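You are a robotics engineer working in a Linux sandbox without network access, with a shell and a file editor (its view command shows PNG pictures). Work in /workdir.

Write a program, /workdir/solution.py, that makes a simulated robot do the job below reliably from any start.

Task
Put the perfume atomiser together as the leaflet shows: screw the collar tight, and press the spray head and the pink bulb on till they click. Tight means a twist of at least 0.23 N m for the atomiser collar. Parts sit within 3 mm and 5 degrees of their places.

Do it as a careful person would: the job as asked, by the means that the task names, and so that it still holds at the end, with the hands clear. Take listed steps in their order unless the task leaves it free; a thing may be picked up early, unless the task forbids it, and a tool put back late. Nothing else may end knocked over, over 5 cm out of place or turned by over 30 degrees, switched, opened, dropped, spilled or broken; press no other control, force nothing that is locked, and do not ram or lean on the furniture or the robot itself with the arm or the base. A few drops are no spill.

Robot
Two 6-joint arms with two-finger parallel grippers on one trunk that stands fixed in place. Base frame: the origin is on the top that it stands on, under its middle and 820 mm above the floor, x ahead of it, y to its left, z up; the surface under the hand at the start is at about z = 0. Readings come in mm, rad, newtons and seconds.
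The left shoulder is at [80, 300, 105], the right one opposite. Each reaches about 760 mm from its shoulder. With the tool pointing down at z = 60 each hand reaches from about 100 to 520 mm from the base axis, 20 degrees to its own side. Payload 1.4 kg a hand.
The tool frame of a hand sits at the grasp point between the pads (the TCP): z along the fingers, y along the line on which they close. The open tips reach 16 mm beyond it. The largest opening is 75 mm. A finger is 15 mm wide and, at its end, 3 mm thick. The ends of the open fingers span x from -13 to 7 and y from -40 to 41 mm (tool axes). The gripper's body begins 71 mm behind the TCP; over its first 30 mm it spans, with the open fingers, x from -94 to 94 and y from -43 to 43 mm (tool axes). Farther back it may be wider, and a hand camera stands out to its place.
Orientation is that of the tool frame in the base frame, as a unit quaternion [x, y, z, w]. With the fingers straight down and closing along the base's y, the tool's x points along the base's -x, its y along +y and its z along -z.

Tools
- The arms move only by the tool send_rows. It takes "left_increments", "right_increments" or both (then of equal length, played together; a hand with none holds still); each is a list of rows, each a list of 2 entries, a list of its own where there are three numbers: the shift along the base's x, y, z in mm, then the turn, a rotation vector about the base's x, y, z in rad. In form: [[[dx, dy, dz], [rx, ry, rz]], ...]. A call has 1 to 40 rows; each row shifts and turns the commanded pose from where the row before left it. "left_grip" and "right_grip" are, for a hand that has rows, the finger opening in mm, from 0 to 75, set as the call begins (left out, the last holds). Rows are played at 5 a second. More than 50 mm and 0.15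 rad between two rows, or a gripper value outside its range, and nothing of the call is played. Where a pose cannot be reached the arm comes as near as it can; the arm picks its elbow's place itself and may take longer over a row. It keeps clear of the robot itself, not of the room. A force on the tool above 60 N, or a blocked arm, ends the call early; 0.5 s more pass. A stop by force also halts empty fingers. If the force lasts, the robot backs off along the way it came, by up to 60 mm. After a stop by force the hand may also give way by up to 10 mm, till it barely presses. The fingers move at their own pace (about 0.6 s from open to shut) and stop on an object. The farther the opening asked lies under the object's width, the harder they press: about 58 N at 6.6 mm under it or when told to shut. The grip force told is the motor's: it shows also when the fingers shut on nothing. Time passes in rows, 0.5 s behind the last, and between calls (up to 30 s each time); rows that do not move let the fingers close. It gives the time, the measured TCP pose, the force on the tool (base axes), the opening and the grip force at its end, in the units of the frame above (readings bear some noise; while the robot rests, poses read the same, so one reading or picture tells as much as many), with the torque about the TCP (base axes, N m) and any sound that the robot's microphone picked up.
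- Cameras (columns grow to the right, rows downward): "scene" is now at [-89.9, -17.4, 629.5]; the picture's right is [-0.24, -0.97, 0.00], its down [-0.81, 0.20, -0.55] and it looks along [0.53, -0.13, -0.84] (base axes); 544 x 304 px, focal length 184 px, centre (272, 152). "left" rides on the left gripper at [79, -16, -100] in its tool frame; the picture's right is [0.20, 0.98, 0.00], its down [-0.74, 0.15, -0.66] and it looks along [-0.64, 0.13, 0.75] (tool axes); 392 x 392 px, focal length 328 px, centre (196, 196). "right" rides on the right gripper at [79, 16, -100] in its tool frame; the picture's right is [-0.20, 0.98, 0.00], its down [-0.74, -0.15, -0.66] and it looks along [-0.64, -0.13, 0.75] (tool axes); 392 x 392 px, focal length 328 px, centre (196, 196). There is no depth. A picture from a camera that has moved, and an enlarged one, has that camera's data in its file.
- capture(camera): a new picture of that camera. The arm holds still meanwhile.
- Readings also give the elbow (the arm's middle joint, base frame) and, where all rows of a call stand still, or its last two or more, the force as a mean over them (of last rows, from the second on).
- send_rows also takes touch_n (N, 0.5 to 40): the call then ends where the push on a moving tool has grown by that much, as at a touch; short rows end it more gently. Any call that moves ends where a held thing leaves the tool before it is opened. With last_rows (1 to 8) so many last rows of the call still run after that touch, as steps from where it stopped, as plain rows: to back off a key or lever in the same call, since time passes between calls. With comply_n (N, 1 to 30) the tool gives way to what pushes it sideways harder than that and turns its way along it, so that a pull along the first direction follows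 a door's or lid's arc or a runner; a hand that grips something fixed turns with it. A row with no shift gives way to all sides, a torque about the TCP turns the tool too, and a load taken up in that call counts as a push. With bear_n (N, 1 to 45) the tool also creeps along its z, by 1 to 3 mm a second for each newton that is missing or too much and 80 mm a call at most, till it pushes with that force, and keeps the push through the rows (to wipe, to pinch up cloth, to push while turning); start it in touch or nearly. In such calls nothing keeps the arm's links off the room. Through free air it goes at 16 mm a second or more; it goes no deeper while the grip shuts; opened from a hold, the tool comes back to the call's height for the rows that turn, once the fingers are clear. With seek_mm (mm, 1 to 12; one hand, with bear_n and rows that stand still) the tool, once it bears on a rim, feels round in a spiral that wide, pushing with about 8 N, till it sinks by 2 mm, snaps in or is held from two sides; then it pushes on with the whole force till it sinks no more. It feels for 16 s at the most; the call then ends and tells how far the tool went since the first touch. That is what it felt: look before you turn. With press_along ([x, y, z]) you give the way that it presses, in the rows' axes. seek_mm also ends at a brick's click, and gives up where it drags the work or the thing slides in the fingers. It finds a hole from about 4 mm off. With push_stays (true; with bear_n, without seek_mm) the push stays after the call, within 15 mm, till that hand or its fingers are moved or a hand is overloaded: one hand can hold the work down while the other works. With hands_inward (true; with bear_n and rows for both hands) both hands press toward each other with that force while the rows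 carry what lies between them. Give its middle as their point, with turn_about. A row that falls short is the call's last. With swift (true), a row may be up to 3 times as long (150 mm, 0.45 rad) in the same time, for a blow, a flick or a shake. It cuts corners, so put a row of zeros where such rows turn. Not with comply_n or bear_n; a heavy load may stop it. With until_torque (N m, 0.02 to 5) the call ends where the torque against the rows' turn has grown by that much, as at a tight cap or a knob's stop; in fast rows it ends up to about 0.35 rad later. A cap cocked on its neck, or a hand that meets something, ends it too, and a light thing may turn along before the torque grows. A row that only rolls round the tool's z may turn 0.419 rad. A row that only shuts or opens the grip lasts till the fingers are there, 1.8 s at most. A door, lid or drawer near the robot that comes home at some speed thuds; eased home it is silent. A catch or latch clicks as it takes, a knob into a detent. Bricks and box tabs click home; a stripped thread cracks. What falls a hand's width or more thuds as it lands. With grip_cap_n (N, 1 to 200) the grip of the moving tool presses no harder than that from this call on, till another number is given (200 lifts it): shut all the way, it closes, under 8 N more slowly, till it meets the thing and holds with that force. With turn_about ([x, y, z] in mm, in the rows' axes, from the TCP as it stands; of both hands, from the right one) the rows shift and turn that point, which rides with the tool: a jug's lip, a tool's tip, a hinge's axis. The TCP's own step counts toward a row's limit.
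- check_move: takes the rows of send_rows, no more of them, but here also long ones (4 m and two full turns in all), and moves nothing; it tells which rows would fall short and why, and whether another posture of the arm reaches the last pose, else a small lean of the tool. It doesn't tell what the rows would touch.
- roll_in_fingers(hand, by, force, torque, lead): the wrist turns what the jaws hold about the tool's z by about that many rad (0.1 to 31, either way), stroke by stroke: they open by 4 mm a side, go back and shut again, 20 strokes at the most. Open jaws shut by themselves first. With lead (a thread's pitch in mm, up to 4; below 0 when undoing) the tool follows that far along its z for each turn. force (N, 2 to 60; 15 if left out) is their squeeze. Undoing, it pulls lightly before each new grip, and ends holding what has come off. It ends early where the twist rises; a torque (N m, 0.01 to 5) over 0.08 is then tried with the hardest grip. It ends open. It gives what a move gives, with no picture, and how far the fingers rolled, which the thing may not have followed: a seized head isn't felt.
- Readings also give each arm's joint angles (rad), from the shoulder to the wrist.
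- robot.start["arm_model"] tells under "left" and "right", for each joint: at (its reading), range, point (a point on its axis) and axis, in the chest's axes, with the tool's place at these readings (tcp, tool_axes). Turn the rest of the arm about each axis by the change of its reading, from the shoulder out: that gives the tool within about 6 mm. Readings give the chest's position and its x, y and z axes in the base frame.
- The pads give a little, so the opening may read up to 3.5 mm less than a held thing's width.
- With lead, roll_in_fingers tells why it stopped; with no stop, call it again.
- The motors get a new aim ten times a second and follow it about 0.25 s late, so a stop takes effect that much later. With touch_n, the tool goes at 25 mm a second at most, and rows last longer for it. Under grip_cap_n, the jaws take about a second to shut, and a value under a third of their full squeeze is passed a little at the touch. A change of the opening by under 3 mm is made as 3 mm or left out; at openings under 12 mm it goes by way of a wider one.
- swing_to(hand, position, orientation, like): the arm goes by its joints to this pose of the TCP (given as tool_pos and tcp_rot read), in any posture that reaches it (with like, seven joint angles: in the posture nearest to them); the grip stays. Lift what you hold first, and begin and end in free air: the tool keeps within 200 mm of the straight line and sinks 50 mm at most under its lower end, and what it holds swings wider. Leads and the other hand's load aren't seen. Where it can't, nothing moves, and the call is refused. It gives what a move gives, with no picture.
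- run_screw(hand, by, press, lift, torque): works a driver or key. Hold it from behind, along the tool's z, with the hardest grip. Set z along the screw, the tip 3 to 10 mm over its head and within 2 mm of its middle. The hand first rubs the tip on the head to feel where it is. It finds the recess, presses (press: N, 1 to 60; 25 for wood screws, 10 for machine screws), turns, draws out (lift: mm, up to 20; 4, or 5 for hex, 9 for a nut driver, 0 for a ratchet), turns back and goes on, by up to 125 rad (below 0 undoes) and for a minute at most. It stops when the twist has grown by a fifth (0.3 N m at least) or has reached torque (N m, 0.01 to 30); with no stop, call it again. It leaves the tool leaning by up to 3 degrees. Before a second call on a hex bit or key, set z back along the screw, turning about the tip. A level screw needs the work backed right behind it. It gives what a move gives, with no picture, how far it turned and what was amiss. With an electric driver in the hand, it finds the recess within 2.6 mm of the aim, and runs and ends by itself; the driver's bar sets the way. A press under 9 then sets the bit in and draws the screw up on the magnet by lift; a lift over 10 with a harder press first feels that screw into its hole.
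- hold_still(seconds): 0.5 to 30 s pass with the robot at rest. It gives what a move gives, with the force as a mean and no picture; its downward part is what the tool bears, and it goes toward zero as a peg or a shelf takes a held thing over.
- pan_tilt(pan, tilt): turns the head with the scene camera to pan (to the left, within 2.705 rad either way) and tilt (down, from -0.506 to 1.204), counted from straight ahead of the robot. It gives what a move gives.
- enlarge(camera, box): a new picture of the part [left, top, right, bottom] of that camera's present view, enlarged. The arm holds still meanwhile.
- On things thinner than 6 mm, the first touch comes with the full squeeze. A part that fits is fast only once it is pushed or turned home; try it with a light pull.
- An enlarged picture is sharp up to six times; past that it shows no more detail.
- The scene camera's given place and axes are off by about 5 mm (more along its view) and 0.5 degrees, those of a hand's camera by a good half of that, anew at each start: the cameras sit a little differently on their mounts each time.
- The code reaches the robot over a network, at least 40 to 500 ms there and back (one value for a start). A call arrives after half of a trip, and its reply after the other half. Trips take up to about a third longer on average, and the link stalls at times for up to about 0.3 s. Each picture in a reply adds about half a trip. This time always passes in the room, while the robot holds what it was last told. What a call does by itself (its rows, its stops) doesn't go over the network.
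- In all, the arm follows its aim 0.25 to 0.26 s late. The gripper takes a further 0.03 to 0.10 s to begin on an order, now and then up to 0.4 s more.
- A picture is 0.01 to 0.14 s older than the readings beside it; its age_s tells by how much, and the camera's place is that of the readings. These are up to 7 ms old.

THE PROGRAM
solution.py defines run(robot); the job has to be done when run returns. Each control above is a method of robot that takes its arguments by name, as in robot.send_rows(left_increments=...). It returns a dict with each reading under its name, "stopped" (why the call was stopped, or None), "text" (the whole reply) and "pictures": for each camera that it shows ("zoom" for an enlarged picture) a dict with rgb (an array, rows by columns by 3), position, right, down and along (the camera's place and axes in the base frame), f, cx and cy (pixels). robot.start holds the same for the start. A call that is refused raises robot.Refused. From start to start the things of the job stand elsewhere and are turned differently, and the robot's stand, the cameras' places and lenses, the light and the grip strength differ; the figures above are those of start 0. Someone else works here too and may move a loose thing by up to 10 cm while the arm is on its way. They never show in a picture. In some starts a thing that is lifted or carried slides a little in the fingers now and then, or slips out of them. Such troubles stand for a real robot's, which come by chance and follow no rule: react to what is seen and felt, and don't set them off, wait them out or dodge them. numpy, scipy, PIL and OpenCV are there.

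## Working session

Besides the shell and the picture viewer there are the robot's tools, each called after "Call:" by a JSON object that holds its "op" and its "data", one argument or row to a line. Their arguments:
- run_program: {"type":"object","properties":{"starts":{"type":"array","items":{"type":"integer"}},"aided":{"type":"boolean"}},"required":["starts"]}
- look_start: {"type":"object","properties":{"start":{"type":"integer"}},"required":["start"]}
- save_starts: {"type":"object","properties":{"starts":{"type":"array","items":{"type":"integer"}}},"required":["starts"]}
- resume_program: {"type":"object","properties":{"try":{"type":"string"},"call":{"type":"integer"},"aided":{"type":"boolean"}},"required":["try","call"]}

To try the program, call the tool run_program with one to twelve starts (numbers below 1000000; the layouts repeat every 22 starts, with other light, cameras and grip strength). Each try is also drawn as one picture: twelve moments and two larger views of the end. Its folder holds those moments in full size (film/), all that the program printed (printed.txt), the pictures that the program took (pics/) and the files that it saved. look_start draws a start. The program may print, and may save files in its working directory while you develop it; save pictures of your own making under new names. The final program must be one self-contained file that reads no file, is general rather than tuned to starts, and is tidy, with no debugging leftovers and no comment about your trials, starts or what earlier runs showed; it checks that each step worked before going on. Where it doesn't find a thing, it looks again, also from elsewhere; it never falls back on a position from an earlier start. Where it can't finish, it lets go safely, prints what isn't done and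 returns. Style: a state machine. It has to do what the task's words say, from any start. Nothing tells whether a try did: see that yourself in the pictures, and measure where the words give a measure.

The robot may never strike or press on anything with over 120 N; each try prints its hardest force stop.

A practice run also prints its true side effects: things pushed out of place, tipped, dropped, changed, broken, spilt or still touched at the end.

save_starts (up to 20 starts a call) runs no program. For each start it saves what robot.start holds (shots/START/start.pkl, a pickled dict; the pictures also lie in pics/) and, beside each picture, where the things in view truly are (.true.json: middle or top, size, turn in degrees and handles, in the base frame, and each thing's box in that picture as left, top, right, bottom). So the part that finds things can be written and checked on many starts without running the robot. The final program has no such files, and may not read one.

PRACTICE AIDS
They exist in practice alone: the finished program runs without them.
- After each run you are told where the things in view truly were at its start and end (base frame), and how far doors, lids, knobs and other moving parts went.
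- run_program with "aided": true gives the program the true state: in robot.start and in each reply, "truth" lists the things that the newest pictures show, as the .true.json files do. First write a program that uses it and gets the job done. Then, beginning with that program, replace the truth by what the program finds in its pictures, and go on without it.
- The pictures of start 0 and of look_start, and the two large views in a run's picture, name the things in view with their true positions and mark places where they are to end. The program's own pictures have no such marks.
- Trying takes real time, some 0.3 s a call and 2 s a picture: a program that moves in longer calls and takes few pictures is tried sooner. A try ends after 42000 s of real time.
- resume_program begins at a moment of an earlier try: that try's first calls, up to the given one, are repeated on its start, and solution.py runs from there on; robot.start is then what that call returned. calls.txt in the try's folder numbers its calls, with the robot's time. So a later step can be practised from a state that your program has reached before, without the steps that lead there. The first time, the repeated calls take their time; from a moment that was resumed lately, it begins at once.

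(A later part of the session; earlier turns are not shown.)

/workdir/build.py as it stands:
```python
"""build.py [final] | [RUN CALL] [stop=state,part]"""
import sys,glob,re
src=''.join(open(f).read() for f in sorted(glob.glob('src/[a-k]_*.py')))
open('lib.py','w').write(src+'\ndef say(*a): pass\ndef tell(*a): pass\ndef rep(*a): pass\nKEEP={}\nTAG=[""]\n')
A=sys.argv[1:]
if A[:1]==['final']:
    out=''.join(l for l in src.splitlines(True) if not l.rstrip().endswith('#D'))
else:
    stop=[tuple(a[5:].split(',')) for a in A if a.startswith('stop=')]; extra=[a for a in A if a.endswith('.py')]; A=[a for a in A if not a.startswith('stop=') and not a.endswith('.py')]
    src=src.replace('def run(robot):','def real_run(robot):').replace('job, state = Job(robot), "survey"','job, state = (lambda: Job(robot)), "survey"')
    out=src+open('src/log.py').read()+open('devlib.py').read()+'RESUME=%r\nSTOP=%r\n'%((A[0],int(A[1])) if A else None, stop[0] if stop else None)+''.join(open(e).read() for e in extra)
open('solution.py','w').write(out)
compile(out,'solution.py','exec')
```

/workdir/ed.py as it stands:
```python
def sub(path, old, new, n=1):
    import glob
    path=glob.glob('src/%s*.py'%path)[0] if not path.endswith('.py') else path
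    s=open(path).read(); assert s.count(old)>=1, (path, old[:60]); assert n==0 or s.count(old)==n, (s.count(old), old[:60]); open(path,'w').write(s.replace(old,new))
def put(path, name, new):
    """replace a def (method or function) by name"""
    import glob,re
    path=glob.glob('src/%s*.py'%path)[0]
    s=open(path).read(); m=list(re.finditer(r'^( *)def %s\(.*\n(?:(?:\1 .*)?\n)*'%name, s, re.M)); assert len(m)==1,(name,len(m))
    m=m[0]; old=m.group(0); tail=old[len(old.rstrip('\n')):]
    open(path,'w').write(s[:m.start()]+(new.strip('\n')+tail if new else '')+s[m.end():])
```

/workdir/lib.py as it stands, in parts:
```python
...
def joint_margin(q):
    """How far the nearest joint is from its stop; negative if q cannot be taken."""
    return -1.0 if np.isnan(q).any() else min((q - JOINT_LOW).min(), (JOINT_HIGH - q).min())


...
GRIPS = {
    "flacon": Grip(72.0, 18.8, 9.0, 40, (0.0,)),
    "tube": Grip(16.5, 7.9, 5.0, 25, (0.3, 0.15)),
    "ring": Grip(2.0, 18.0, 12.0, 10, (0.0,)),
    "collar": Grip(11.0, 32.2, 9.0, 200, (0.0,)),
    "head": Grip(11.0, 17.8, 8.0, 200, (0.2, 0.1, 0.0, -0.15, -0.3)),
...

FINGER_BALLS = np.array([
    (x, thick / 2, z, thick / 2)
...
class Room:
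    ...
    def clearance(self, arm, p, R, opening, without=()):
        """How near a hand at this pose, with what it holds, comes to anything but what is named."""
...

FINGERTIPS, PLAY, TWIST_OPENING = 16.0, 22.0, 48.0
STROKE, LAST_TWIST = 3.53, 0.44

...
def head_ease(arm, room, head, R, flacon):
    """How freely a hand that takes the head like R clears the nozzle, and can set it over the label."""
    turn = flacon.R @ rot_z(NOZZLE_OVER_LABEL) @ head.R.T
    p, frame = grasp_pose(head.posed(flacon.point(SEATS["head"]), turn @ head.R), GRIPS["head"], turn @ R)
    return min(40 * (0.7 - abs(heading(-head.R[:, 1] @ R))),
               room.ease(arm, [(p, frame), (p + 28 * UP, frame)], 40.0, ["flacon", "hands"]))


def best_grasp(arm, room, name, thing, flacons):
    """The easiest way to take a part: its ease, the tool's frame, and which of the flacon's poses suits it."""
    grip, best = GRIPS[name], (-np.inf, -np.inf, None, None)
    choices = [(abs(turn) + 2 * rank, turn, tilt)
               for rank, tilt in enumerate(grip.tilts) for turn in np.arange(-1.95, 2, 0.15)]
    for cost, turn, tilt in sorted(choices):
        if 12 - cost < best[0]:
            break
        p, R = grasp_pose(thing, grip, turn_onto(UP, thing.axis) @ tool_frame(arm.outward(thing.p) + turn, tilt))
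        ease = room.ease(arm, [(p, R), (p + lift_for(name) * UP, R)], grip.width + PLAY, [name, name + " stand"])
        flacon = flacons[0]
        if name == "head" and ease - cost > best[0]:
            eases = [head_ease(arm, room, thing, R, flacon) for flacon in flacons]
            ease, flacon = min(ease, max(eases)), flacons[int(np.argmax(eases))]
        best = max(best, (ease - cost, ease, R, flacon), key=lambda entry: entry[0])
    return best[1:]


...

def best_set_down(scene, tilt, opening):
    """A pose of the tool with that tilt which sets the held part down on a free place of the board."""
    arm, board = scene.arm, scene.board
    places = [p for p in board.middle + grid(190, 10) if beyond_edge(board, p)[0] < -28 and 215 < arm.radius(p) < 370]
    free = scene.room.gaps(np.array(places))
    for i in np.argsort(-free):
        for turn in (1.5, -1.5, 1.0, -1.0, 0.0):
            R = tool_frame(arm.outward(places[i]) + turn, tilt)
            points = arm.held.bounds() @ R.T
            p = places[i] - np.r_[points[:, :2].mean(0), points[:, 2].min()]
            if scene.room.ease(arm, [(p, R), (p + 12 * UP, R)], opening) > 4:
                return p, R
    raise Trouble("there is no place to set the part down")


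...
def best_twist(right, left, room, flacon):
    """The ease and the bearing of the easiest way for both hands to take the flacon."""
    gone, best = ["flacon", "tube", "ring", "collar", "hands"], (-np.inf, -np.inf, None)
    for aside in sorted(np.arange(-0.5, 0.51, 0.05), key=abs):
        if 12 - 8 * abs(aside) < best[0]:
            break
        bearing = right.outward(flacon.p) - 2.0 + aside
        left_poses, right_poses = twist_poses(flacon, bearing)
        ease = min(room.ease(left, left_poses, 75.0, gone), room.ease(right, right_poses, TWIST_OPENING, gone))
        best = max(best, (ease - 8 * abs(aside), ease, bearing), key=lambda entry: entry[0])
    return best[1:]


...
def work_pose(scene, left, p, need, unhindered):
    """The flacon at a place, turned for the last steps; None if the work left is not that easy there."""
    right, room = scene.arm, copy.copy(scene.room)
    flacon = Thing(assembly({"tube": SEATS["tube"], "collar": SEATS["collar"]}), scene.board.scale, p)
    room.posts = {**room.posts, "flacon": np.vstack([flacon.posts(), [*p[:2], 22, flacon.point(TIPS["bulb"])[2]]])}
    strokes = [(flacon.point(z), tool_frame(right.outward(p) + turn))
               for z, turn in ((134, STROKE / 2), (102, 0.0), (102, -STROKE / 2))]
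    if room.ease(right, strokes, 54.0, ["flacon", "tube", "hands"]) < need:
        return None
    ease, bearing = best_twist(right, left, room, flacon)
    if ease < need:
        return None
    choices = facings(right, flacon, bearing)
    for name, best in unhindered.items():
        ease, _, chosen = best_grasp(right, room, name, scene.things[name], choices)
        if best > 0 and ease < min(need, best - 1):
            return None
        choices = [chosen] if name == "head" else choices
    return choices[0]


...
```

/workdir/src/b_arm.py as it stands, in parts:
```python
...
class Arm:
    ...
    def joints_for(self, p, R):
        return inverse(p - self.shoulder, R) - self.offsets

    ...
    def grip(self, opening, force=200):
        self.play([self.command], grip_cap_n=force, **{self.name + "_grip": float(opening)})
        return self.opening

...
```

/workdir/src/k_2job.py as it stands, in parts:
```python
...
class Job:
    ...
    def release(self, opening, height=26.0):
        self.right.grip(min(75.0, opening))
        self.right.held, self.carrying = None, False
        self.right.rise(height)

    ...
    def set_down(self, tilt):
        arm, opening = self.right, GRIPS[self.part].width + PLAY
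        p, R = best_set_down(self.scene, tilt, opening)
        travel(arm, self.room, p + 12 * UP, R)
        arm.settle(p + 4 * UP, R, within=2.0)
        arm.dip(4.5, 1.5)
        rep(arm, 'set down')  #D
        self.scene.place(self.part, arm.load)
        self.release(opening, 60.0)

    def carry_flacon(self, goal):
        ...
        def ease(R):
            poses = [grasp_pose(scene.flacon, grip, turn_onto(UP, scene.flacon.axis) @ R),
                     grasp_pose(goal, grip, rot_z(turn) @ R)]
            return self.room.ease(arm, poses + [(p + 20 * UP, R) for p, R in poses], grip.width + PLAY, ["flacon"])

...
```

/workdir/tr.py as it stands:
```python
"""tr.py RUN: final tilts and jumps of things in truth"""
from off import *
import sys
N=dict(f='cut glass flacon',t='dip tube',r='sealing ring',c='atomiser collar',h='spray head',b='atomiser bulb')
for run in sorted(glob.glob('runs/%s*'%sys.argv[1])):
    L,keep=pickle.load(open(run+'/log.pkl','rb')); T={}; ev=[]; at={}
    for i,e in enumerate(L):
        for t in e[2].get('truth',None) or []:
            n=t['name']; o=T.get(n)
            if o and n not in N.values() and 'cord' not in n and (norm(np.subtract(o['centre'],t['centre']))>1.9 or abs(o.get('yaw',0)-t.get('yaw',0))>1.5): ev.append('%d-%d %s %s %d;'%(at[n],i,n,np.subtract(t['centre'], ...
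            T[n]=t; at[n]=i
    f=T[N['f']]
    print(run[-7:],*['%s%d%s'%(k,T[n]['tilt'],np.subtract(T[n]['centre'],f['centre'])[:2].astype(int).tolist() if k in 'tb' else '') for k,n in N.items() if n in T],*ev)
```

View /workdir/v/a.png

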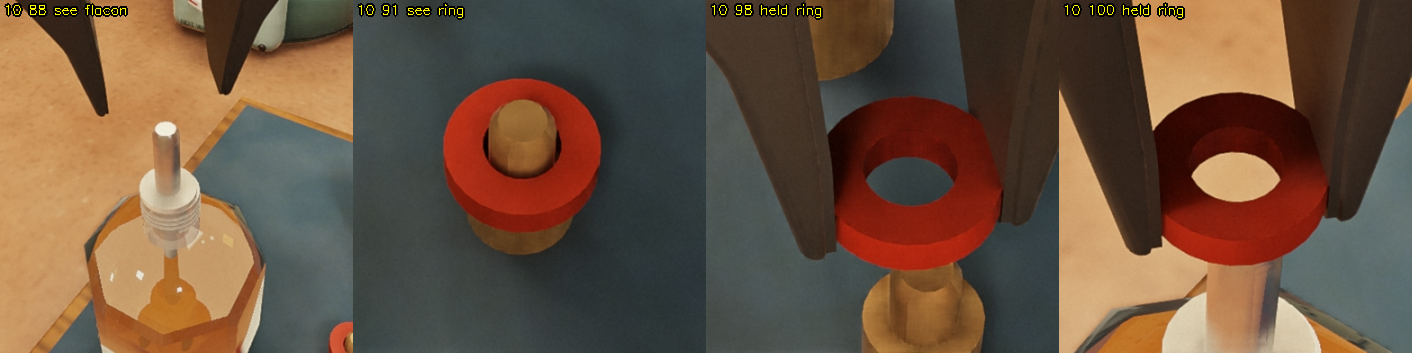

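```bash
cd /workdir && python3 - <<'E'
from ed import *
put('g','ease','''
    def ease(self, arm, poses, width, without=()):
        """How freely a hand, open and shut on a width, can take poses: from 12 (with room to spare) to below 0."""
        ease = min(12.0, *[120 * (joint_margin(arm.joints_for(*pose)) - 0.035) for pose in poses])
        for opening in (min(75.0, width + PLAY), width - 3):
            if ease >= 0:
                ease = min(ease, *[self.clearance(arm, *pose, opening, without) for pose in poses])
        return ease
''')
sub('g','FINGER_BALLS = np.array([','FINGERTIPS, PLAY = 16.0, 22.0\nFINGER_BALLS = np.array([')
sub('k_1','FINGERTIPS, PLAY, TWIST_OPENING = 16.0, 22.0, 48.0\nSTROKE, LAST_TWIST = 3.53, 0.44','STROKE, LAST_TWIST, TWIST_OPENING = 3.53, 0.44, 48.0')
sub('k_1','frame)], 40.0, ["flacon", "hands"])','frame)], GRIPS["head"].width, ["flacon", "hands"])')
sub('k_1','R)], grip.width + PLAY, [name','R)], grip.width, [name',2)
sub('k_1','def best_set_down(scene, tilt, opening):','def best_set_down(scene, tilt, width):')
sub('k_1','R)], opening) > 4','R)], width) > 4')
sub('k_1','room.ease(left, left_poses, 75.0, gone), room.ease(right, right_poses, TWIST_OPENING, gone))','room.ease(left, left_poses, 62.0, gone), room.ease(right, right_poses, TWIST_OPENING - PLAY, gone))')
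sub('k_1','strokes, 54.0, [','strokes, GRIPS["collar"].width, [')
sub('k_2','''        arm, opening = self.right, GRIPS[self.part].width + PLAY
        p, R = best_set_down(self.scene, tilt, opening)''','''        arm, width = self.right, GRIPS[self.part].width
        p, R = best_set_down(self.scene, tilt, width)''')
sub('k_2','self.release(opening, 60.0)','self.release(width + PLAY, 60.0)')
sub('k_2','for p, R in poses], grip.width + PLAY, ["flacon"])','for p, R in poses], grip.width, ["flacon"])')
E
grep -n "\.ease(" src/*.py | cut -c1-170; python3 build.py
```

```text
src/k_1plan.py:24:               room.ease(arm, [(p, frame), (p + 28 * UP, frame)], GRIPS["head"].width, ["flacon", "hands"]))
src/k_1plan.py:36:        ease = room.ease(arm, [(p, R), (p + lift_for(name) * UP, R)], grip.width, [name, name + " stand"])
src/k_1plan.py:56:            if room.ease(arm, [(p, R), (p + 12 * UP, R)], grip.width, [name, name + " stand"]) > need:
src/k_1plan.py:71:            if scene.room.ease(arm, [(p, R), (p + 12 * UP, R)], width) > 4:
src/k_1plan.py:94:        ease = min(room.ease(left, left_poses, 62.0, gone), room.ease(right, right_poses, TWIST_OPENING - PLAY, gone))
src/k_1plan.py:112:    if room.ease(right, strokes, GRIPS["collar"].width, ["flacon", "tube", "hands"]) < need:
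src/k_2job.py:100:            return self.room.ease(arm, poses + [(p + 20 * UP, R) for p, R in poses], grip.width, ["flacon"])
src/k_2job.py:241:            p, R = max(poses, key=lambda pose: self.room.ease(arm, [pose], arm.opening, ["flacon"]))
```

Call:
{"op": "run_program", "data": {
  "starts": [111,123,124,125,127,128,129,130,131],
  "aided": true
}}

```text
start 111: the program ran to its end; ended at 798 s after 420 calls; force stops 0; side effects: none; picture: runs/037_start111/film.png
truly, at the start (base frame, mm): cut glass flacon middle [269.0, -51.0, 39.0], turned -136.0 degrees; atomiser collar middle [374.0, -251.0, 10.0], turned -177.0 degrees; spray head middle [267.0, -290.0, 26.0], turned -90.0 degrees; atomiser bulb middle [300.0, -358.0, 38.0], turned -90.0 degrees; hair dryer switch middle [365.0, 291.0, 40.0], turned to -0.0 degrees (shut 0.0, open 50.0); hot roller middle [372.0, 348.0, 22.0], turned 90.0 degrees; hair dryer middle [348.0, 258.0, 28.0], turned -90.0 degrees; roller heater lid middle [537.0, 244.0, 94.0], turned to -0.0 degrees (shut 0.0, open 95.0); nail lamp button middle [561.0, -246.0, 101.0], slid to -0.0 (shut 0.0, open 3.0); roller heater switch middle [468.0, 169.0, 21.0], turned to -0.0 degrees (shut 0.0, open 50.0); atomiser parts board middle [306.0, -210.0, 27.0], turned -90.0 degrees; roller heater middle [538.0, 244.0, 27.0], turned -90.0 degrees; cleaner start button middle [445.0, 439.0, 17.0], slid to -0.0 (shut 0.0, open 3.0); nail lamp middle [541.0, -191.0, 45.0], turned -90.0 degrees; curling wand cord middle [557.0, -417.0, 41.0]; toothbrush charger middle [567.0, -371.0, 9.0], turned -90.0 degrees
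truly, at the end (base frame, mm): cut glass flacon middle [304.0, -63.0, 39.0], turned -72.0 degrees; dip tube middle [303.0, -63.0, 62.0], turned -20.0 degrees; atomiser collar middle [304.0, -63.0, 78.0], turned 124.0 degrees; spray head middle [297.0, -65.0, 108.0], turned -73.0 degrees; atomiser bulb middle [303.0, -64.0, 140.0], turned -35.0 degrees; curling wand switch middle [293.0, -503.0, 37.0], turned to -0.0 degrees (shut 0.0, open 50.0); curling wand middle [299.0, -603.0, 11.0], turned -90.0 degrees; rechargeable cell middle [398.0, -503.0, 1.0], turned -70.0 degrees; atomiser parts board middle [306.0, -209.0, 27.0], turned -90.0 degrees; hair dryer middle [348.0, 258.0, 28.0], turned -90.0 degrees; roller drawer middle [103.0, -431.0, -129.0], slid to 0.0 (shut 0.0, open 240.0); roller heater lid middle [537.0, 244.0, 94.0], turned to -0.0 degrees (shut 0.0, open 95.0); hot roller middle [372.0, 348.0, 22.0], turned 90.0 degrees; sprung minus contact middle [523.0, -511.0, 16.0], slid to -0.0 (shut 0.0, open 4.0); roller heater switch middle [468.0, 169.0, 21.0], turned to -0.0 degrees (shut 0.0, open 50.0); curling wand cord middle [557.0, -417.0, 41.0]
truly, parts that move: hair dryer switch turns from 0 (shut) to 50 (open) degrees: -0 at the start, -0 to -0 on the way, -0 at the end; roller heater lid turns from 0 (shut) to 95 (open) degrees: -0 at the start, -0 to -0 on the way, -0 at the end; nail lamp button slides from 0 (shut) to 3 (open) mm: -0 at the start, -0 to -0 on the way, -0 at the end; roller heater switch turns from 0 (shut) to 50 (open) degrees: -0 at the start, -0 to -0 on the way, -0 at the end; cleaner start button slides from 0 (shut) to 3 (open) mm: -0 at the start, -0 to -0 on the way, -0 at the end; ultrasonic cleaner lid turns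 from 0 (shut) to 100 (open) degrees: -0 at the start, -0 to -0 on the way, -0 at the end; wax heat dial turns from 0 (shut) to 140 (open) degrees: 0 at the start, 0 to 0 on the way, 0 at the end; curling wand switch turns from 0 (shut) to 50 (open) degrees: -0 at the start, -0 to -0 on the way, -0 at the end
The atomiser is put together.

start 123: the program ran to its end; ended at 706 s after 355 calls; force stops 0; side effects: none; picture: runs/037_start123/film.png
truly, at the start (base frame, mm): cut glass flacon middle [362.0, -81.0, 38.0], turned 64.0 degrees; dip tube middle [319.0, -18.0, 45.0], turned -88.0 degrees; atomiser collar middle [323.0, -184.0, 8.0], turned -88.0 degrees; spray head middle [259.0, -186.0, 24.0], turned -88.0 degrees; atomiser bulb middle [295.0, -253.0, 37.0], turned -88.0 degrees; roller heater switch middle [453.0, 270.0, 19.0], turned to -0.0 degrees (shut 0.0, open 50.0); hair dryer switch middle [352.0, 393.0, 38.0], turned to -0.0 degrees (shut 0.0, open 50.0); roller heater lid middle [523.0, 345.0, 92.0], turned to -0.0 degrees (shut 0.0, open 95.0); hair dryer middle [334.0, 360.0, 26.0], turned -90.0 degrees; rechargeable cell middle [379.0, -401.0, -1.0], turned -70.0 degrees; curling wand cord middle [538.0, -317.0, 39.0]; roller heater middle [524.0, 345.0, 25.0], turned -90.0 degrees; hot roller middle [359.0, 450.0, 20.0], turned 90.0 degrees; toothbrush charger middle [548.0, -270.0, 7.0], turned -90.0 degrees; wax heat dial middle [426.0, 120.0, 30.0], turned to 0.0 degrees (shut 0.0, open 140.0); battery charger middle [516.0, -410.0, 4.0], turned -90.0 degrees
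truly, at the end (base frame, mm): cut glass flacon middle [274.0, -111.0, 38.0], turned -63.0 degrees; dip tube middle [274.0, -111.0, 61.0], turned 137.0 degrees; atomiser collar middle [274.0, -111.0, 77.0], turned 163.0 degrees; spray head middle [268.0, -114.0, 107.0], turned -64.0 degrees; atomiser bulb middle [273.0, -111.0, 139.0], turned -60.0 degrees; curling wand switch middle [273.0, -400.0, 35.0], turned to -0.0 degrees (shut 0.0, open 50.0); curling wand middle [278.0, -500.0, 9.0], turned -90.0 degrees; rechargeable cell middle [379.0, -401.0, -1.0], turned -70.0 degrees; lavender oil bottle pump middle [387.0, -585.0, 147.0], slid to -0.0 (shut 0.0, open 14.0); lavender oil bottle middle [393.0, -585.0, 57.0], turned -90.0 degrees; diffuser button middle [456.0, -570.0, 11.0], slid to -0.0 (shut 0.0, open 3.0); battery charger middle [516.0, -410.0, 4.0], turned -90.0 degrees; curling wand cord middle [538.0, -317.0, 39.0]; oil diffuser lid middle [528.0, -570.0, 99.0], turned to -0.0 degrees (shut 0.0, open 100.0); atomiser parts board middle [296.0, -104.0, 26.0], turned -88.0 degrees; hair dryer middle [334.0, 360.0, 26.0], turned -90.0 degrees
truly, parts that move: roller heater switch turns from 0 (shut) to 50 (open) degrees: -0 at the start, -0 to -0 on the way, -0 at the end; hair dryer switch turns from 0 (shut) to 50 (open) degrees: -0 at the start, -0 to -0 on the way, -0 at the end; roller heater lid turns from 0 (shut) to 95 (open) degrees: -0 at the start, -0 to -0 on the way, -0 at the end; wax heat dial turns from 0 (shut) to 140 (open) degrees: 0 at the start, 0 to 0 on the way, 0 at the end; curling wand switch turns from 0 (shut) to 50 (open) degrees: -0 at the start, -0 to -0 on the way, -0 at the end; cleaner start button slides from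 0 (shut) to 3 (open) mm: -0 at the start, -0 to -0 on the way, -0 at the end; nail lamp button slides from 0 (shut) to 3 (open) mm: -0 at the start, -0 to -0 on the way, -0 at the end; sprung minus contact slides from 0 (shut) to 4 (open) mm: -0 at the start, -0 to -0 on the way, -0 at the end
The atomiser is put together.

start 124: the program ran to its end; ended at 1056 s after 464 calls; force stops 0; side effects: none; picture: runs/037_start124/film.png
truly, at the start (base frame, mm): cut glass flacon middle [383.0, -100.0, 36.0], turned 161.0 degrees; atomiser collar middle [370.0, -187.0, 9.0], turned -75.0 degrees; spray head middle [313.0, -203.0, 24.0], turned -75.0 degrees; atomiser bulb middle [360.0, -256.0, 35.0], turned -75.0 degrees; roller heater switch middle [422.0, 275.0, 21.0], turned to -0.0 degrees (shut 0.0, open 50.0); roller heater lid middle [477.0, 362.0, 94.0], turned to -0.0 degrees (shut 0.0, open 95.0); roller heater middle [478.0, 362.0, 27.0], turned -80.0 degrees; rechargeable cell middle [467.0, -398.0, 1.0], turned -60.0 degrees; hair dryer middle [288.0, 343.0, 28.0], turned -80.0 degrees; wax heat dial middle [421.0, 123.0, 32.0], turned to 0.0 degrees (shut 0.0, open 140.0); wax warmer middle [508.0, 138.0, 30.0], turned -80.0 degrees; curling wand middle [386.0, -513.0, 11.0], turned -80.0 degrees; atomiser parts board middle [328.0, -121.0, 25.0], turned -75.0 degrees; curling wand cord middle [609.0, -287.0, 41.0]; wax warmer cord middle [622.0, 231.0, 76.0]; sprung minus contact middle [591.0, -385.0, 16.0], slid to -0.0 (shut 0.0, open 4.0)
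truly, at the end (base frame, mm): cut glass flacon middle [261.0, -142.0, 36.0], turned -34.0 degrees; dip tube middle [261.0, -142.0, 58.0], turned 84.0 degrees; atomiser collar middle [261.0, -142.0, 72.0], turned -1.0 degrees; spray head middle [257.0, -147.0, 100.0], turned -34.0 degrees; atomiser bulb middle [260.0, -141.0, 130.0], turned -38.0 degrees; curling wand switch middle [363.0, -416.0, 37.0], turned to -0.0 degrees (shut 0.0, open 50.0); curling wand middle [386.0, -513.0, 11.0], turned -80.0 degrees; rechargeable cell middle [467.0, -398.0, 1.0], turned -60.0 degrees; lavender oil bottle pump middle [508.0, -578.0, 149.0], slid to -0.0 (shut 0.0, open 14.0); roller heater lid middle [477.0, 362.0, 94.0], turned to -0.0 degrees (shut 0.0, open 95.0); atomiser parts board middle [328.0, -121.0, 25.0], turned -75.0 degrees; hair dryer middle [288.0, 343.0, 28.0], turned -80.0 degrees; wax warmer plug middle [637.0, 223.0, 252.0], turned -80.0 degrees; wax heat dial middle [421.0, 123.0, 32.0], turned to 0.0 degrees (shut 0.0, open 140.0); lavender oil bottle middle [514.0, -577.0, 59.0], turned -80.0 degrees; rose face cloth middle [212.0, -685.0, -5.0], its own corners [[345.0, -799.0, -5.0], [328.0, -560.0, -5.0], [87.0, -575.0, -5.0], [104.0, -814.0, -5.0]], 100% lying open
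truly, parts that move: roller heater switch turns from 0 (shut) to 50 (open) degrees: -0 at the start, -0 to -0 on the way, -0 at the end; roller heater lid turns from 0 (shut) to 95 (open) degrees: -0 at the start, -0 to -0 on the way, -0 at the end; wax heat dial turns from 0 (shut) to 140 (open) degrees: 0 at the start, 0 to 0 on the way, 0 at the end; sprung minus contact slides from 0 (shut) to 4 (open) mm: -0 at the start, -0 to -0 on the way, -0 at the end; curling wand switch turns from 0 (shut) to 50 (open) degrees: -0 at the start, -0 to -0 on the way, -0 at the end; hair dryer switch turns from 0 (shut) to 50 (open) degrees: -0 at the start, -0 to -0 on the way, -0 at the end; nail lamp button slides from 0 (shut) to 3 (open) mm: -0 at the start, -0 to -0 on the way, -0 at the end; lavender oil bottle pump slides from 0 (shut) to 14 (open) mm: -0 at the start, -0 to -0 on the way, -0 at the end
The atomiser is put together.

start 125: the program ran to its end; ended at 922 s after 509 calls; force stops 0; side effects: none; picture: runs/037_start125/film.png
truly, at the start (base frame, mm): cut glass flacon middle [331.0, -90.0, 37.0], turned -155.0 degrees; atomiser bulb middle [318.0, -256.0, 36.0], turned -84.0 degrees; roller heater switch middle [472.0, 276.0, 19.0], turned to -0.0 degrees (shut 0.0, open 50.0); hair dryer switch middle [371.0, 400.0, 39.0], turned to -0.0 degrees (shut 0.0, open 50.0); hair dryer middle [354.0, 367.0, 27.0], turned -91.0 degrees; roller heater lid middle [542.0, 350.0, 93.0], turned to -0.0 degrees (shut 0.0, open 95.0); rechargeable cell middle [390.0, -395.0, 0.0], turned -71.0 degrees; curling wand cord middle [550.0, -312.0, 40.0]; roller heater middle [543.0, 350.0, 26.0], turned -91.0 degrees; hot roller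 middle [379.0, 457.0, 21.0], turned 89.0 degrees; toothbrush charger middle [561.0, -266.0, 8.0], turned -91.0 degrees; battery charger middle [527.0, -405.0, 5.0], turned -91.0 degrees; curling wand middle [289.0, -492.0, 9.0], turned -91.0 degrees; wax warmer middle [531.0, 125.0, 29.0], turned -91.0 degrees; atomiser parts board middle [307.0, -111.0, 25.0], turned -84.0 degrees; battery charger cord middle [650.0, -356.0, 77.0]
truly, at the end (base frame, mm): cut glass flacon middle [327.0, -97.0, 37.0], turned -34.0 degrees; dip tube middle [327.0, -98.0, 60.0], turned 22.0 degrees; atomiser collar middle [327.0, -97.0, 75.0], turned 16.0 degrees; spray head middle [324.0, -103.0, 104.0], turned -33.0 degrees; atomiser bulb middle [327.0, -97.0, 136.0], turned -57.0 degrees; curling wand switch middle [285.0, -392.0, 36.0], turned to -0.0 degrees (shut 0.0, open 50.0); curling wand middle [289.0, -492.0, 9.0], turned -91.0 degrees; rechargeable cell middle [390.0, -395.0, 0.0], turned -71.0 degrees; lavender oil bottle pump middle [396.0, -579.0, 148.0], slid to -0.0 (shut 0.0, open 14.0); lavender oil bottle middle [403.0, -579.0, 58.0], turned -91.0 degrees; diffuser button middle [466.0, -564.0, 12.0], slid to -0.0 (shut 0.0, open 3.0); battery charger middle [527.0, -405.0, 5.0], turned -91.0 degrees; curling wand cord middle [550.0, -312.0, 40.0]; atomiser parts board middle [308.0, -110.0, 25.0], turned -84.0 degrees; oil diffuser lid middle [537.0, -565.0, 99.0], turned to -0.0 degrees (shut 0.0, open 100.0); wax heat dial middle [443.0, 126.0, 31.0], turned to 0.0 degrees (shut 0.0, open 140.0)
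truly, parts that move: roller heater switch turns from 0 (shut) to 50 (open) degrees: -0 at the start, -0 to -0 on the way, -0 at the end; hair dryer switch turns from 0 (shut) to 50 (open) degrees: -0 at the start, -0 to -0 on the way, -0 at the end; roller heater lid turns from 0 (shut) to 95 (open) degrees: -0 at the start, -0 to -0 on the way, -0 at the end; curling wand switch turns from 0 (shut) to 50 (open) degrees: -0 at the start, -0 to -0 on the way, -0 at the end; ultrasonic cleaner lid turns from 0 (shut) to 100 (open) degrees: -0 at the start, -0 to -0 on the way, -0 at the end; wax heat dial turns from 0 (shut) to 140 (open) degrees: 0 at the start, 0 to 0 on the way, 0 at the end; cleaner start button slides from 0 (shut) to 3 (open) mm: -0 at the start, -0 to -0 on the way, -0 at the end; sprung minus contact slides from 0 (shut) to 4 (open) mm: -0 at the start, -0 to -0 on the way, -0 at the end
The atomiser is put together.

start 127: the program ran to its end; ended at 228 s after 116 calls; force stops 0; side effects: none; picture: runs/037_start127/film.png
truly, at the start (base frame, mm): cut glass flacon middle [280.0, -99.0, 39.0], turned 1.0 degrees; atomiser collar middle [270.0, -336.0, 12.0], turned -98.0 degrees; spray head middle [211.0, -327.0, 27.0], turned -98.0 degrees; atomiser bulb middle [233.0, -395.0, 38.0], turned -98.0 degrees; hot roller middle [361.0, 308.0, 25.0], turned 87.0 degrees; nail lamp button middle [513.0, -297.0, 104.0], slid to -0.0 (shut 0.0, open 3.0); cleaner start button middle [440.0, 394.0, 20.0], slid to -0.0 (shut 0.0, open 3.0); hair dryer middle [331.0, 219.0, 31.0], turned -93.0 degrees; nail lamp middle [496.0, -241.0, 48.0], turned -93.0 degrees; roller heater lid middle [519.0, 194.0, 97.0],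 turned to -0.0 degrees (shut 0.0, open 95.0); ultrasonic cleaner lid middle [514.0, 439.0, 94.0], turned to -0.0 degrees (shut 0.0, open 100.0); roller heater middle [520.0, 194.0, 30.0], turned -93.0 degrees; atomiser parts board middle [257.0, -258.0, 28.0], turned -98.0 degrees; hair dryer cord middle [575.0, 337.0, 51.0]; ultrasonic cleaner middle [510.0, 440.0, 43.0], turned -93.0 degrees; toothbrush charger middle [511.0, -422.0, 12.0], turned -93.0 degrees
truly, at the end (base frame, mm): cut glass flacon middle [280.0, -99.0, 39.0], turned 1.0 degrees; atomiser collar middle [270.0, -336.0, 12.0], turned -98.0 degrees; spray head middle [211.0, -327.0, 27.0], turned -98.0 degrees; atomiser bulb middle [233.0, -395.0, 38.0], turned -98.0 degrees; hot roller middle [361.0, 308.0, 25.0], turned 87.0 degrees; cleaner start button middle [440.0, 394.0, 20.0], slid to -0.0 (shut 0.0, open 3.0); hair dryer middle [331.0, 219.0, 31.0], turned -93.0 degrees; roller heater lid middle [519.0, 194.0, 97.0], turned to -0.0 degrees (shut 0.0, open 95.0); ultrasonic cleaner lid middle [514.0, 439.0, 94.0], turned to -0.0 degrees (shut 0.0, open 100.0); roller heater middle [520.0, 194.0, 30.0], turned -93.0 degrees; hair dryer cord middle [575.0, 337.0, 51.0]; ultrasonic cleaner middle [510.0, 440.0, 43.0], turned -93.0 degrees; curling wand switch middle [229.0, -536.0, 40.0], turned to -0.0 degrees (shut 0.0, open 50.0); atomiser parts board middle [257.0, -258.0, 28.0], turned -98.0 degrees; roller heater cord middle [640.0, 262.0, 77.0]; rechargeable cell middle [334.0, -543.0, 4.0], turned -73.0 degrees
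truly, parts that move: nail lamp button slides from 0 (shut) to 3 (open) mm: -0 at the start, -0 to -0 on the way, -0 at the end; cleaner start button slides from 0 (shut) to 3 (open) mm: -0 at the start, -0 to -0 on the way, -0 at the end; roller heater lid turns from 0 (shut) to 95 (open) degrees: -0 at the start, -0 to -0 on the way, -0 at the end; ultrasonic cleaner lid turns from 0 (shut) to 100 (open) degrees: -0 at the start, -0 to -0 on the way, -0 at the end; roller heater switch turns from 0 (shut) to 50 (open) degrees: -0 at the start, -0 to -0 on the way, -0 at the end; curling wand switch turns from 0 (shut) to 50 (open) degrees: -0 at the start, -0 to -0 on the way, -0 at the end; wax heat dial turns from 0 (shut) to 140 (open) degrees: 0 at the start, 0 to 0 on the way, 0 at the end; hair dryer switch turns from 0 (shut) to 50 (open) degrees: -0 at the start, -0 to -0 on the way, -0 at the end
Not finished: there is no place to look from. Still to be fitted: tube, ring, collar, head, bulb.

start 128: the program ran to its end; ended at 860 s after 397 calls; force stops 0; side effects: none; picture: runs/037_start128/film.png
truly, at the start (base frame, mm): cut glass flacon middle [329.0, -49.0, 41.0], turned -94.0 degrees; atomiser collar middle [252.0, -85.0, 12.0], turned 137.0 degrees; spray head middle [275.0, -302.0, 28.0], turned -83.0 degrees; atomiser bulb middle [316.0, -366.0, 40.0], turned -83.0 degrees; roller heater lid middle [469.0, 274.0, 96.0], turned to -0.0 degrees (shut 0.0, open 95.0); roller heater middle [469.0, 274.0, 30.0], turned -81.0 degrees; roller heater switch middle [411.0, 189.0, 23.0], turned to -0.0 degrees (shut 0.0, open 50.0); atomiser parts board middle [304.0, -219.0, 29.0], turned -83.0 degrees; hair dryer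 cord middle [494.0, 426.0, 50.0]; hair dryer middle [280.0, 260.0, 30.0], turned -81.0 degrees; roller heater cord middle [573.0, 365.0, 76.0]; curling wand cord middle [585.0, -378.0, 44.0]; ultrasonic cleaner lid middle [413.0, 513.0, 94.0], turned to -0.0 degrees (shut 0.0, open 100.0); toothbrush charger middle [588.0, -330.0, 12.0], turned -81.0 degrees; rechargeable cell middle [441.0, -486.0, 3.0], turned -61.0 degrees; nail lamp middle [536.0, -156.0, 47.0], turned -81.0 degrees
truly, at the end (base frame, mm): cut glass flacon middle [319.0, -78.0, 41.0], turned -29.0 degrees; dip tube middle [319.0, -78.0, 64.0], turned -30.0 degrees; atomiser collar middle [319.0, -78.0, 80.0], turned -133.0 degrees; spray head middle [316.0, -83.0, 109.0], turned -29.0 degrees; atomiser bulb middle [319.0, -77.0, 141.0], turned -29.0 degrees; curling wand switch middle [337.0, -501.0, 39.0], turned to -0.0 degrees (shut 0.0, open 50.0); atomiser parts board middle [304.0, -218.0, 29.0], turned -83.0 degrees; curling wand middle [357.0, -599.0, 13.0], turned -81.0 degrees; rechargeable cell middle [441.0, -486.0, 3.0], turned -61.0 degrees; roller heater lid middle [469.0, 274.0, 96.0], turned to -0.0 degrees (shut 0.0, open 95.0); hair dryer middle [280.0, 260.0, 30.0], turned -81.0 degrees; roller heater plug middle [590.0, 358.0, 255.0], turned -81.0 degrees; roller drawer middle [138.0, -458.0, -127.0], slid to 0.0 (shut 0.0, open 240.0); wax warmer plug middle [626.0, 131.0, 255.0], turned -81.0 degrees; hair dryer plug middle [578.0, 437.0, 255.0], turned -81.0 degrees; lavender oil bottle pump middle [477.0, -666.0, 151.0], slid to -0.0 (shut 0.0, open 14.0)
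truly, parts that move: roller heater lid turns from 0 (shut) to 95 (open) degrees: -0 at the start, -0 to -0 on the way, -0 at the end; roller heater switch turns from 0 (shut) to 50 (open) degrees: -0 at the start, -0 to -0 on the way, -0 at the end; ultrasonic cleaner lid turns from 0 (shut) to 100 (open) degrees: -0 at the start, -0 to -0 on the way, -0 at the end; curling wand switch turns from 0 (shut) to 50 (open) degrees: -0 at the start, -0 to -0 on the way, -0 at the end; hair dryer switch turns from 0 (shut) to 50 (open) degrees: -0 at the start, -0 to -0 on the way, -0 at the end; cleaner start button slides from 0 (shut) to 3 (open) mm: -0 at the start, -0 to -0 on the way, -0 at the end; wax heat dial turns from 0 (shut) to 140 (open) degrees: 0 at the start, 0 to 0 on the way, 0 at the end; nail lamp button slides from 0 (shut) to 3 (open) mm: -0 at the start, -0 to -0 on the way, -0 at the end
The atomiser is put together.

start 129: the program ran to its end; ended at 723 s after 366 calls; force stops 0; side effects: none; picture: runs/037_start129/film.png
truly, at the start (base frame, mm): cut glass flacon middle [310.0, -28.0, 47.0], turned -97.0 degrees; atomiser bulb middle [327.0, -206.0, 45.0], turned -81.0 degrees; rechargeable cell middle [420.0, -323.0, 7.0], turned -62.0 degrees; roller heater switch middle [396.0, 352.0, 27.0], turned to -0.0 degrees (shut 0.0, open 50.0); wax heat dial middle [391.0, 200.0, 39.0], turned to 0.0 degrees (shut 0.0, open 140.0); wax warmer middle [478.0, 212.0, 36.0], turned -82.0 degrees; roller heater lid middle [455.0, 436.0, 100.0], turned to -0.0 degrees (shut 0.0, open 95.0); curling wand middle [335.0, -435.0, 17.0], turned -82.0 degrees; sprung minus contact middle [544.0, -314.0, 23.0], slid to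 -0.0 (shut 0.0, open 4.0); roller heater middle [455.0, 436.0, 34.0], turned -82.0 degrees; battery charger middle [557.0, -312.0, 13.0], turned -82.0 degrees; curling wand cord middle [565.0, -216.0, 48.0]; wax warmer cord middle [595.0, 301.0, 82.0]; lavender oil bottle middle [461.0, -503.0, 65.0], turned -82.0 degrees; hair dryer middle [266.0, 424.0, 34.0], turned -82.0 degrees; diffuser button middle [521.0, -479.0, 20.0], slid to -0.0 (shut 0.0, open 3.0)
truly, at the end (base frame, mm): cut glass flacon middle [270.0, -55.0, 47.0], turned -62.0 degrees; dip tube middle [270.0, -54.0, 70.0], turned -49.0 degrees; atomiser collar middle [270.0, -55.0, 86.0], turned 8.0 degrees; spray head middle [264.0, -57.0, 117.0], turned -63.0 degrees; atomiser bulb middle [270.0, -54.0, 150.0], turned -51.0 degrees; curling wand switch middle [315.0, -337.0, 43.0], turned to -0.0 degrees (shut 0.0, open 50.0); curling wand middle [335.0, -435.0, 17.0], turned -82.0 degrees; lavender oil bottle pump middle [455.0, -503.0, 156.0], slid to -0.0 (shut 0.0, open 14.0); rechargeable cell middle [420.0, -323.0, 7.0], turned -62.0 degrees; lavender oil bottle middle [461.0, -503.0, 65.0], turned -82.0 degrees; rose face cloth middle [155.0, -601.0, 1.0], its own corners [[284.0, -719.0, 2.0], [275.0, -480.0, 2.0], [34.0, -487.0, 2.0], [43.0, -726.0, 2.0]], 100% lying open; wax heat dial middle [391.0, 200.0, 39.0], turned to 0.0 degrees (shut 0.0, open 140.0); diffuser button middle [521.0, -479.0, 20.0], slid to -0.0 (shut 0.0, open 3.0); wax warmer plug middle [610.0, 292.0, 259.0], turned -82.0 degrees; sprung minus contact middle [544.0, -314.0, 23.0], slid to -0.0 (shut 0.0, open 4.0); battery charger middle [557.0, -312.0, 13.0], turned -82.0 degrees
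truly, parts that move: roller heater switch turns from 0 (shut) to 50 (open) degrees: -0 at the start, -0 to -0 on the way, -0 at the end; wax heat dial turns from 0 (shut) to 140 (open) degrees: 0 at the start, 0 to 0 on the way, 0 at the end; roller heater lid turns from 0 (shut) to 95 (open) degrees: -0 at the start, -0 to -0 on the way, -0 at the end; sprung minus contact slides from 0 (shut) to 4 (open) mm: -0 at the start, -0 to -0 on the way, -0 at the end; diffuser button slides from 0 (shut) to 3 (open) mm: -0 at the start, -0 to -0 on the way, -0 at the end; curling wand switch turns from 0 (shut) to 50 (open) degrees: -0 at the start, -0 to -0 on the way, -0 at the end; hair dryer switch turns from 0 (shut) to 50 (open) degrees: -0 at the start, -0 to -0 on the way, -0 at the end; nail lamp button slides from 0 (shut) to 3 (open) mm: -0 at the start, -0 to -0 on the way, -0 at the end
The atomiser is put together.

start 130: the program ran to its end; ended at 848 s after 416 calls; force stops 0; side effects: none; picture: runs/037_start130/film.png
truly, at the start (base frame, mm): atomiser collar middle [353.0, -256.0, 10.0], turned 111.0 degrees; spray head middle [257.0, -288.0, 26.0], turned -96.0 degrees; atomiser bulb middle [282.0, -356.0, 37.0], turned -96.0 degrees; hair dryer switch middle [365.0, 305.0, 41.0], turned to -0.0 degrees (shut 0.0, open 50.0); hot roller middle [372.0, 362.0, 24.0], turned 90.0 degrees; hair dryer middle [348.0, 272.0, 30.0], turned -90.0 degrees; roller heater lid middle [537.0, 258.0, 95.0], turned to -0.0 degrees (shut 0.0, open 95.0); roller heater switch middle [468.0, 183.0, 22.0], turned to -0.0 degrees (shut 0.0, open 50.0); roller heater middle [538.0, 258.0, 29.0], turned -90.0 degrees; atomiser parts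 board middle [302.0, -216.0, 27.0], turned -96.0 degrees; nail lamp button middle [562.0, -232.0, 103.0], slid to -0.0 (shut 0.0, open 3.0); cleaner start button middle [445.0, 452.0, 19.0], slid to -0.0 (shut 0.0, open 3.0); curling wand cord middle [558.0, -403.0, 43.0]; toothbrush charger middle [568.0, -357.0, 11.0], turned -90.0 degrees; nail lamp middle [541.0, -177.0, 46.0], turned -90.0 degrees; hair dryer cord middle [584.0, 405.0, 49.0]
truly, at the end (base frame, mm): cut glass flacon middle [328.0, -75.0, 39.0], turned -170.0 degrees; dip tube middle [328.0, -75.0, 61.0], turned -156.0 degrees; atomiser collar middle [328.0, -75.0, 75.0], turned 57.0 degrees; spray head middle [327.0, -69.0, 104.0], turned -170.0 degrees; atomiser bulb middle [328.0, -75.0, 135.0], turned -34.0 degrees; curling wand switch middle [294.0, -489.0, 38.0], turned to -0.0 degrees (shut 0.0, open 50.0); curling wand middle [300.0, -589.0, 12.0], turned -90.0 degrees; rechargeable cell middle [399.0, -489.0, 2.0], turned -70.0 degrees; atomiser parts board middle [302.0, -216.0, 27.0], turned -96.0 degrees; hair dryer middle [348.0, 272.0, 30.0], turned -90.0 degrees; lavender oil bottle pump middle [409.0, -673.0, 151.0], slid to -0.0 (shut 0.0, open 14.0); roller heater lid middle [537.0, 258.0, 95.0], turned to -0.0 degrees (shut 0.0, open 95.0); sprung minus contact middle [524.0, -497.0, 18.0], slid to -0.0 (shut 0.0, open 4.0); curling wand cord middle [558.0, -403.0, 43.0]; roller drawer middle [104.0, -418.0, -128.0], slid to 0.0 (shut 0.0, open 240.0); lavender oil bottle middle [416.0, -673.0, 60.0], turned -90.0 degrees
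truly, parts that move: hair dryer switch turns from 0 (shut) to 50 (open) degrees: -0 at the start, -0 to -0 on the way, -0 at the end; roller heater lid turns from 0 (shut) to 95 (open) degrees: -0 at the start, -0 to -0 on the way, -0 at the end; roller heater switch turns from 0 (shut) to 50 (open) degrees: -0 at the start, -0 to -0 on the way, -0 at the end; nail lamp button slides from 0 (shut) to 3 (open) mm: -0 at the start, -0 to -0 on the way, -0 at the end; cleaner start button slides from 0 (shut) to 3 (open) mm: -0 at the start, -0 to -0 on the way, -0 at the end; ultrasonic cleaner lid turns from 0 (shut) to 100 (open) degrees: -0 at the start, -0 to -0 on the way, -0 at the end; wax heat dial turns from 0 (shut) to 140 (open) degrees: 0 at the start, 0 to 0 on the way, 0 at the end; curling wand switch turns from 0 (shut) to 50 (open) degrees: -0 at the start, -0 to -0 on the way, -0 at the end
The atomiser is put together.

start 131: the program ran to its end; ended at 716 s after 395 calls; force stops 0; side effects: none; picture: runs/037_start131/film.png
truly, at the start (base frame, mm): cut glass flacon middle [345.0, -168.0, 40.0], turned 93.0 degrees; atomiser collar middle [226.0, -69.0, 12.0], turned -58.0 degrees; spray head middle [245.0, -210.0, 27.0], turned -99.0 degrees; atomiser bulb middle [267.0, -280.0, 39.0], turned -99.0 degrees; hair dryer switch middle [403.0, 370.0, 42.0], turned to -0.0 degrees (shut 0.0, open 50.0); hair dryer middle [381.0, 340.0, 30.0], turned -99.0 degrees; curling wand cord middle [481.0, -360.0, 44.0]; toothbrush charger middle [498.0, -315.0, 12.0], turned -99.0 degrees; hot roller middle [419.0, 425.0, 25.0], turned 81.0 degrees; roller heater lid middle [565.0, 297.0, 96.0], turned to -0.0 degrees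 (shut 0.0, open 95.0); sprung minus contact middle [432.0, -447.0, 19.0], slid to -0.0 (shut 0.0, open 4.0); rechargeable cell middle [311.0, -419.0, 3.0], turned -79.0 degrees; roller heater middle [566.0, 297.0, 30.0], turned -99.0 degrees; battery charger middle [445.0, -449.0, 9.0], turned -99.0 degrees; toothbrush charger cord middle [599.0, -267.0, 79.0]; nail lamp middle [500.0, -133.0, 47.0], turned -99.0 degrees
truly, at the end (base frame, mm): cut glass flacon middle [258.0, -133.0, 40.0], turned -33.0 degrees; dip tube middle [258.0, -132.0, 62.0], turned 111.0 degrees; atomiser collar middle [258.0, -133.0, 77.0], turned -55.0 degrees; spray head middle [254.0, -137.0, 106.0], turned -32.0 degrees; atomiser bulb middle [258.0, -132.0, 137.0], turned -48.0 degrees; curling wand switch middle [207.0, -402.0, 39.0], turned to -0.0 degrees (shut 0.0, open 50.0); curling wand middle [197.0, -502.0, 13.0], turned -99.0 degrees; rechargeable cell middle [311.0, -419.0, 3.0], turned -79.0 degrees; lavender oil bottle pump middle [291.0, -602.0, 152.0], slid to -0.0 (shut 0.0, open 14.0); lavender oil bottle middle [297.0, -603.0, 61.0], turned -99.0 degrees; sprung minus contact middle [432.0, -447.0, 19.0], slid to -0.0 (shut 0.0, open 4.0); battery charger middle [445.0, -449.0, 9.0], turned -99.0 degrees; curling wand cord middle [481.0, -360.0, 44.0]; oil diffuser lid middle [433.0, -609.0, 103.0], turned to -0.0 degrees (shut 0.0, open 100.0); atomiser parts board middle [296.0, -139.0, 28.0], turned -99.0 degrees; toothbrush charger middle [498.0, -315.0, 12.0], turned -99.0 degrees
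truly, parts that move: hair dryer switch turns from 0 (shut) to 50 (open) degrees: -0 at the start, -0 to -0 on the way, -0 at the end; roller heater lid turns from 0 (shut) to 95 (open) degrees: -0 at the start, -0 to -0 on the way, -0 at the end; sprung minus contact slides from 0 (shut) to 4 (open) mm: -0 at the start, -0 to -0 on the way, -0 at the end; wax heat dial turns from 0 (shut) to 140 (open) degrees: 0 at the start, 0 to 0 on the way, 0 at the end; cleaner start button slides from 0 (shut) to 3 (open) mm: -0 at the start, -0 to -0 on the way, -0 at the end; curling wand switch turns from 0 (shut) to 50 (open) degrees: -0 at the start, -0 to -0 on the way, -0 at the end; ultrasonic cleaner lid turns from 0 (shut) to 100 (open) degrees: -0 at the start, -0 to -0 on the way, -0 at the end; roller heater switch turns from 0 (shut) to 50 (open) degrees: -0 at the start, -0 to -0 on the way, -0 at the end
The atomiser is put together.
```

```bash
cd /workdir; ./sm 037 1100; python3 tr.py 037
```

```text
037_start111 [40]carry0.00 Et5 s0.2 Er5 s0.5 Ec1 Ec5 s5.6 s4.6 s3.6 s2.3 s0.9 s-0.2 [263]carry1.21 [294]twist T0.48/-0.46 s0.2 Eh4 <snap> s-1.1y0.2 Eb7 <snap> s0.4 [419]finish
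037_start123 overview Et5 s0.6 Er5 s1.0 Ec5 s5.2 s4.0 s3.4 s1.8 s0.9 s0.2 [230]carry-1.19 [262]twist T0.51/-0.49 s-0.3 <snap> Eh12 s-1.4y1.4 Eb6 <snap> s0.3 [354]finish
037_start124 [40]carry0.00 Et5 s-0.1 Er11 s-0.2 Ec8 s5.4 s4.6 s3.3 s2.3 s1.6 s0.2 [228]carry-2.60 [247]carry-2.60 [260]carry2.20 [292]twist T0.50/-0.52 s-0.1 Eh6 <snap> s-0.8y-3.8 Eb-0 Eb1 Eb1 Eb7 <snap> s-0.0 [463]finish
037_start125 Et5 s-0.8 Er4 s-0.2 Ec2 Ec8 s4.3 s3.1 s1.8 s1.1 s-0.2 see(0.44) [215]carry-2.60 [235]carry-0.42 [268]twist T0.50/-0.50 s-0.7 Eh1 Eh1 Eh1 Eh7 <snap> s-1.2y0.4 Eb2 Eb2 Eb3 Eb2 Eb3 Eb3 Eb7 <snap> s-1.1 [508]finish
037_start127 
  [22]!survey:there is no place to look from 
  [45]!survey:there is no place to look from 
  [68]!survey:there is no place to look from 
  [91]!survey:there is no place to look from 
  [114]!survey:there is no place to look from
037_start128 overview Et4 s0.1 Er8 s0.8 Ec5 s4.9 s4.0 s3.1 s1.9 s1.1 s0.1 [235]carry-2.60 see(0.38) 
  [250]!face:the flacon is not where it was expected overview [269]carry0.51 [301]twist T0.54/-0.43 s-0.7 Eh7 <snap> s-0.2y-3.6 Eb11 <snap> s1.3 [396]finish
037_start129 [40]carry0.00 Et5 s-0.4 Er4 s-0.1 Ec6 s5.2 s4.0 s3.2 s1.9 s0.6 s0.8 [226]carry-2.60 [246]carry-1.12 [279]twist T0.58/-0.47 s-0.2 Eh5 <snap> s-0.7y13.3 Eb5 <snap> s1.8 [365]finish
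037_start130 [40]carry0.00 Et4 s-0.3 Er6 s-0.1 Ec1 Ec7 s5.0 s3.6 s2.6 s1.6 s0.6 s-0.1 [242]carry-2.60 see(0.46) [261]carry2.94 [291]twist T0.51/-0.47 s-0.5 Eh9 <snap> s-1.0y3.4 Eb7 <snap> s1.0 [415]finish
037_start131 [40]carry0.00 Et5 s0.5 Er12 s-0.1 Ec5 s4.3 s3.1 s2.1 s0.9 s-0.1 [197]carry-1.63 [227]twist T0.52/-0.40 s-0.4 Eh6 <snap> s-1.2y-1.7 Eb2 Eb2 Eb2 Eb2 Eb2 Eb6 <snap> s1.5 [394]finish
tart111 f0 t0[-1, 0] r0 c0 h0 b0[-1, -1]
tart123 f0 t0[0, 0] r0 c0 h0 b0[-1, 0]
tart124 f0 t0[0, 0] r0 c0 h2 b2[-1, 1]
tart125 f0 t0[0, -1] r0 c0 h1 b1[0, 0]
tart127 f0 t0[12, -84] r0 c0 h0 b0[-47, -296]
tart128 f0 t0[0, 0] r0 c0 h1 b1[0, 1]
tart129 f0 t0[0, 1] r0 c0 h0 b0[0, 1]
tart130 f0 t0[0, 0] r0 c0 h0 b0[0, 0]
tart131 f0 t0[0, 1] r0 c0 h1 b1[0, 1]
```

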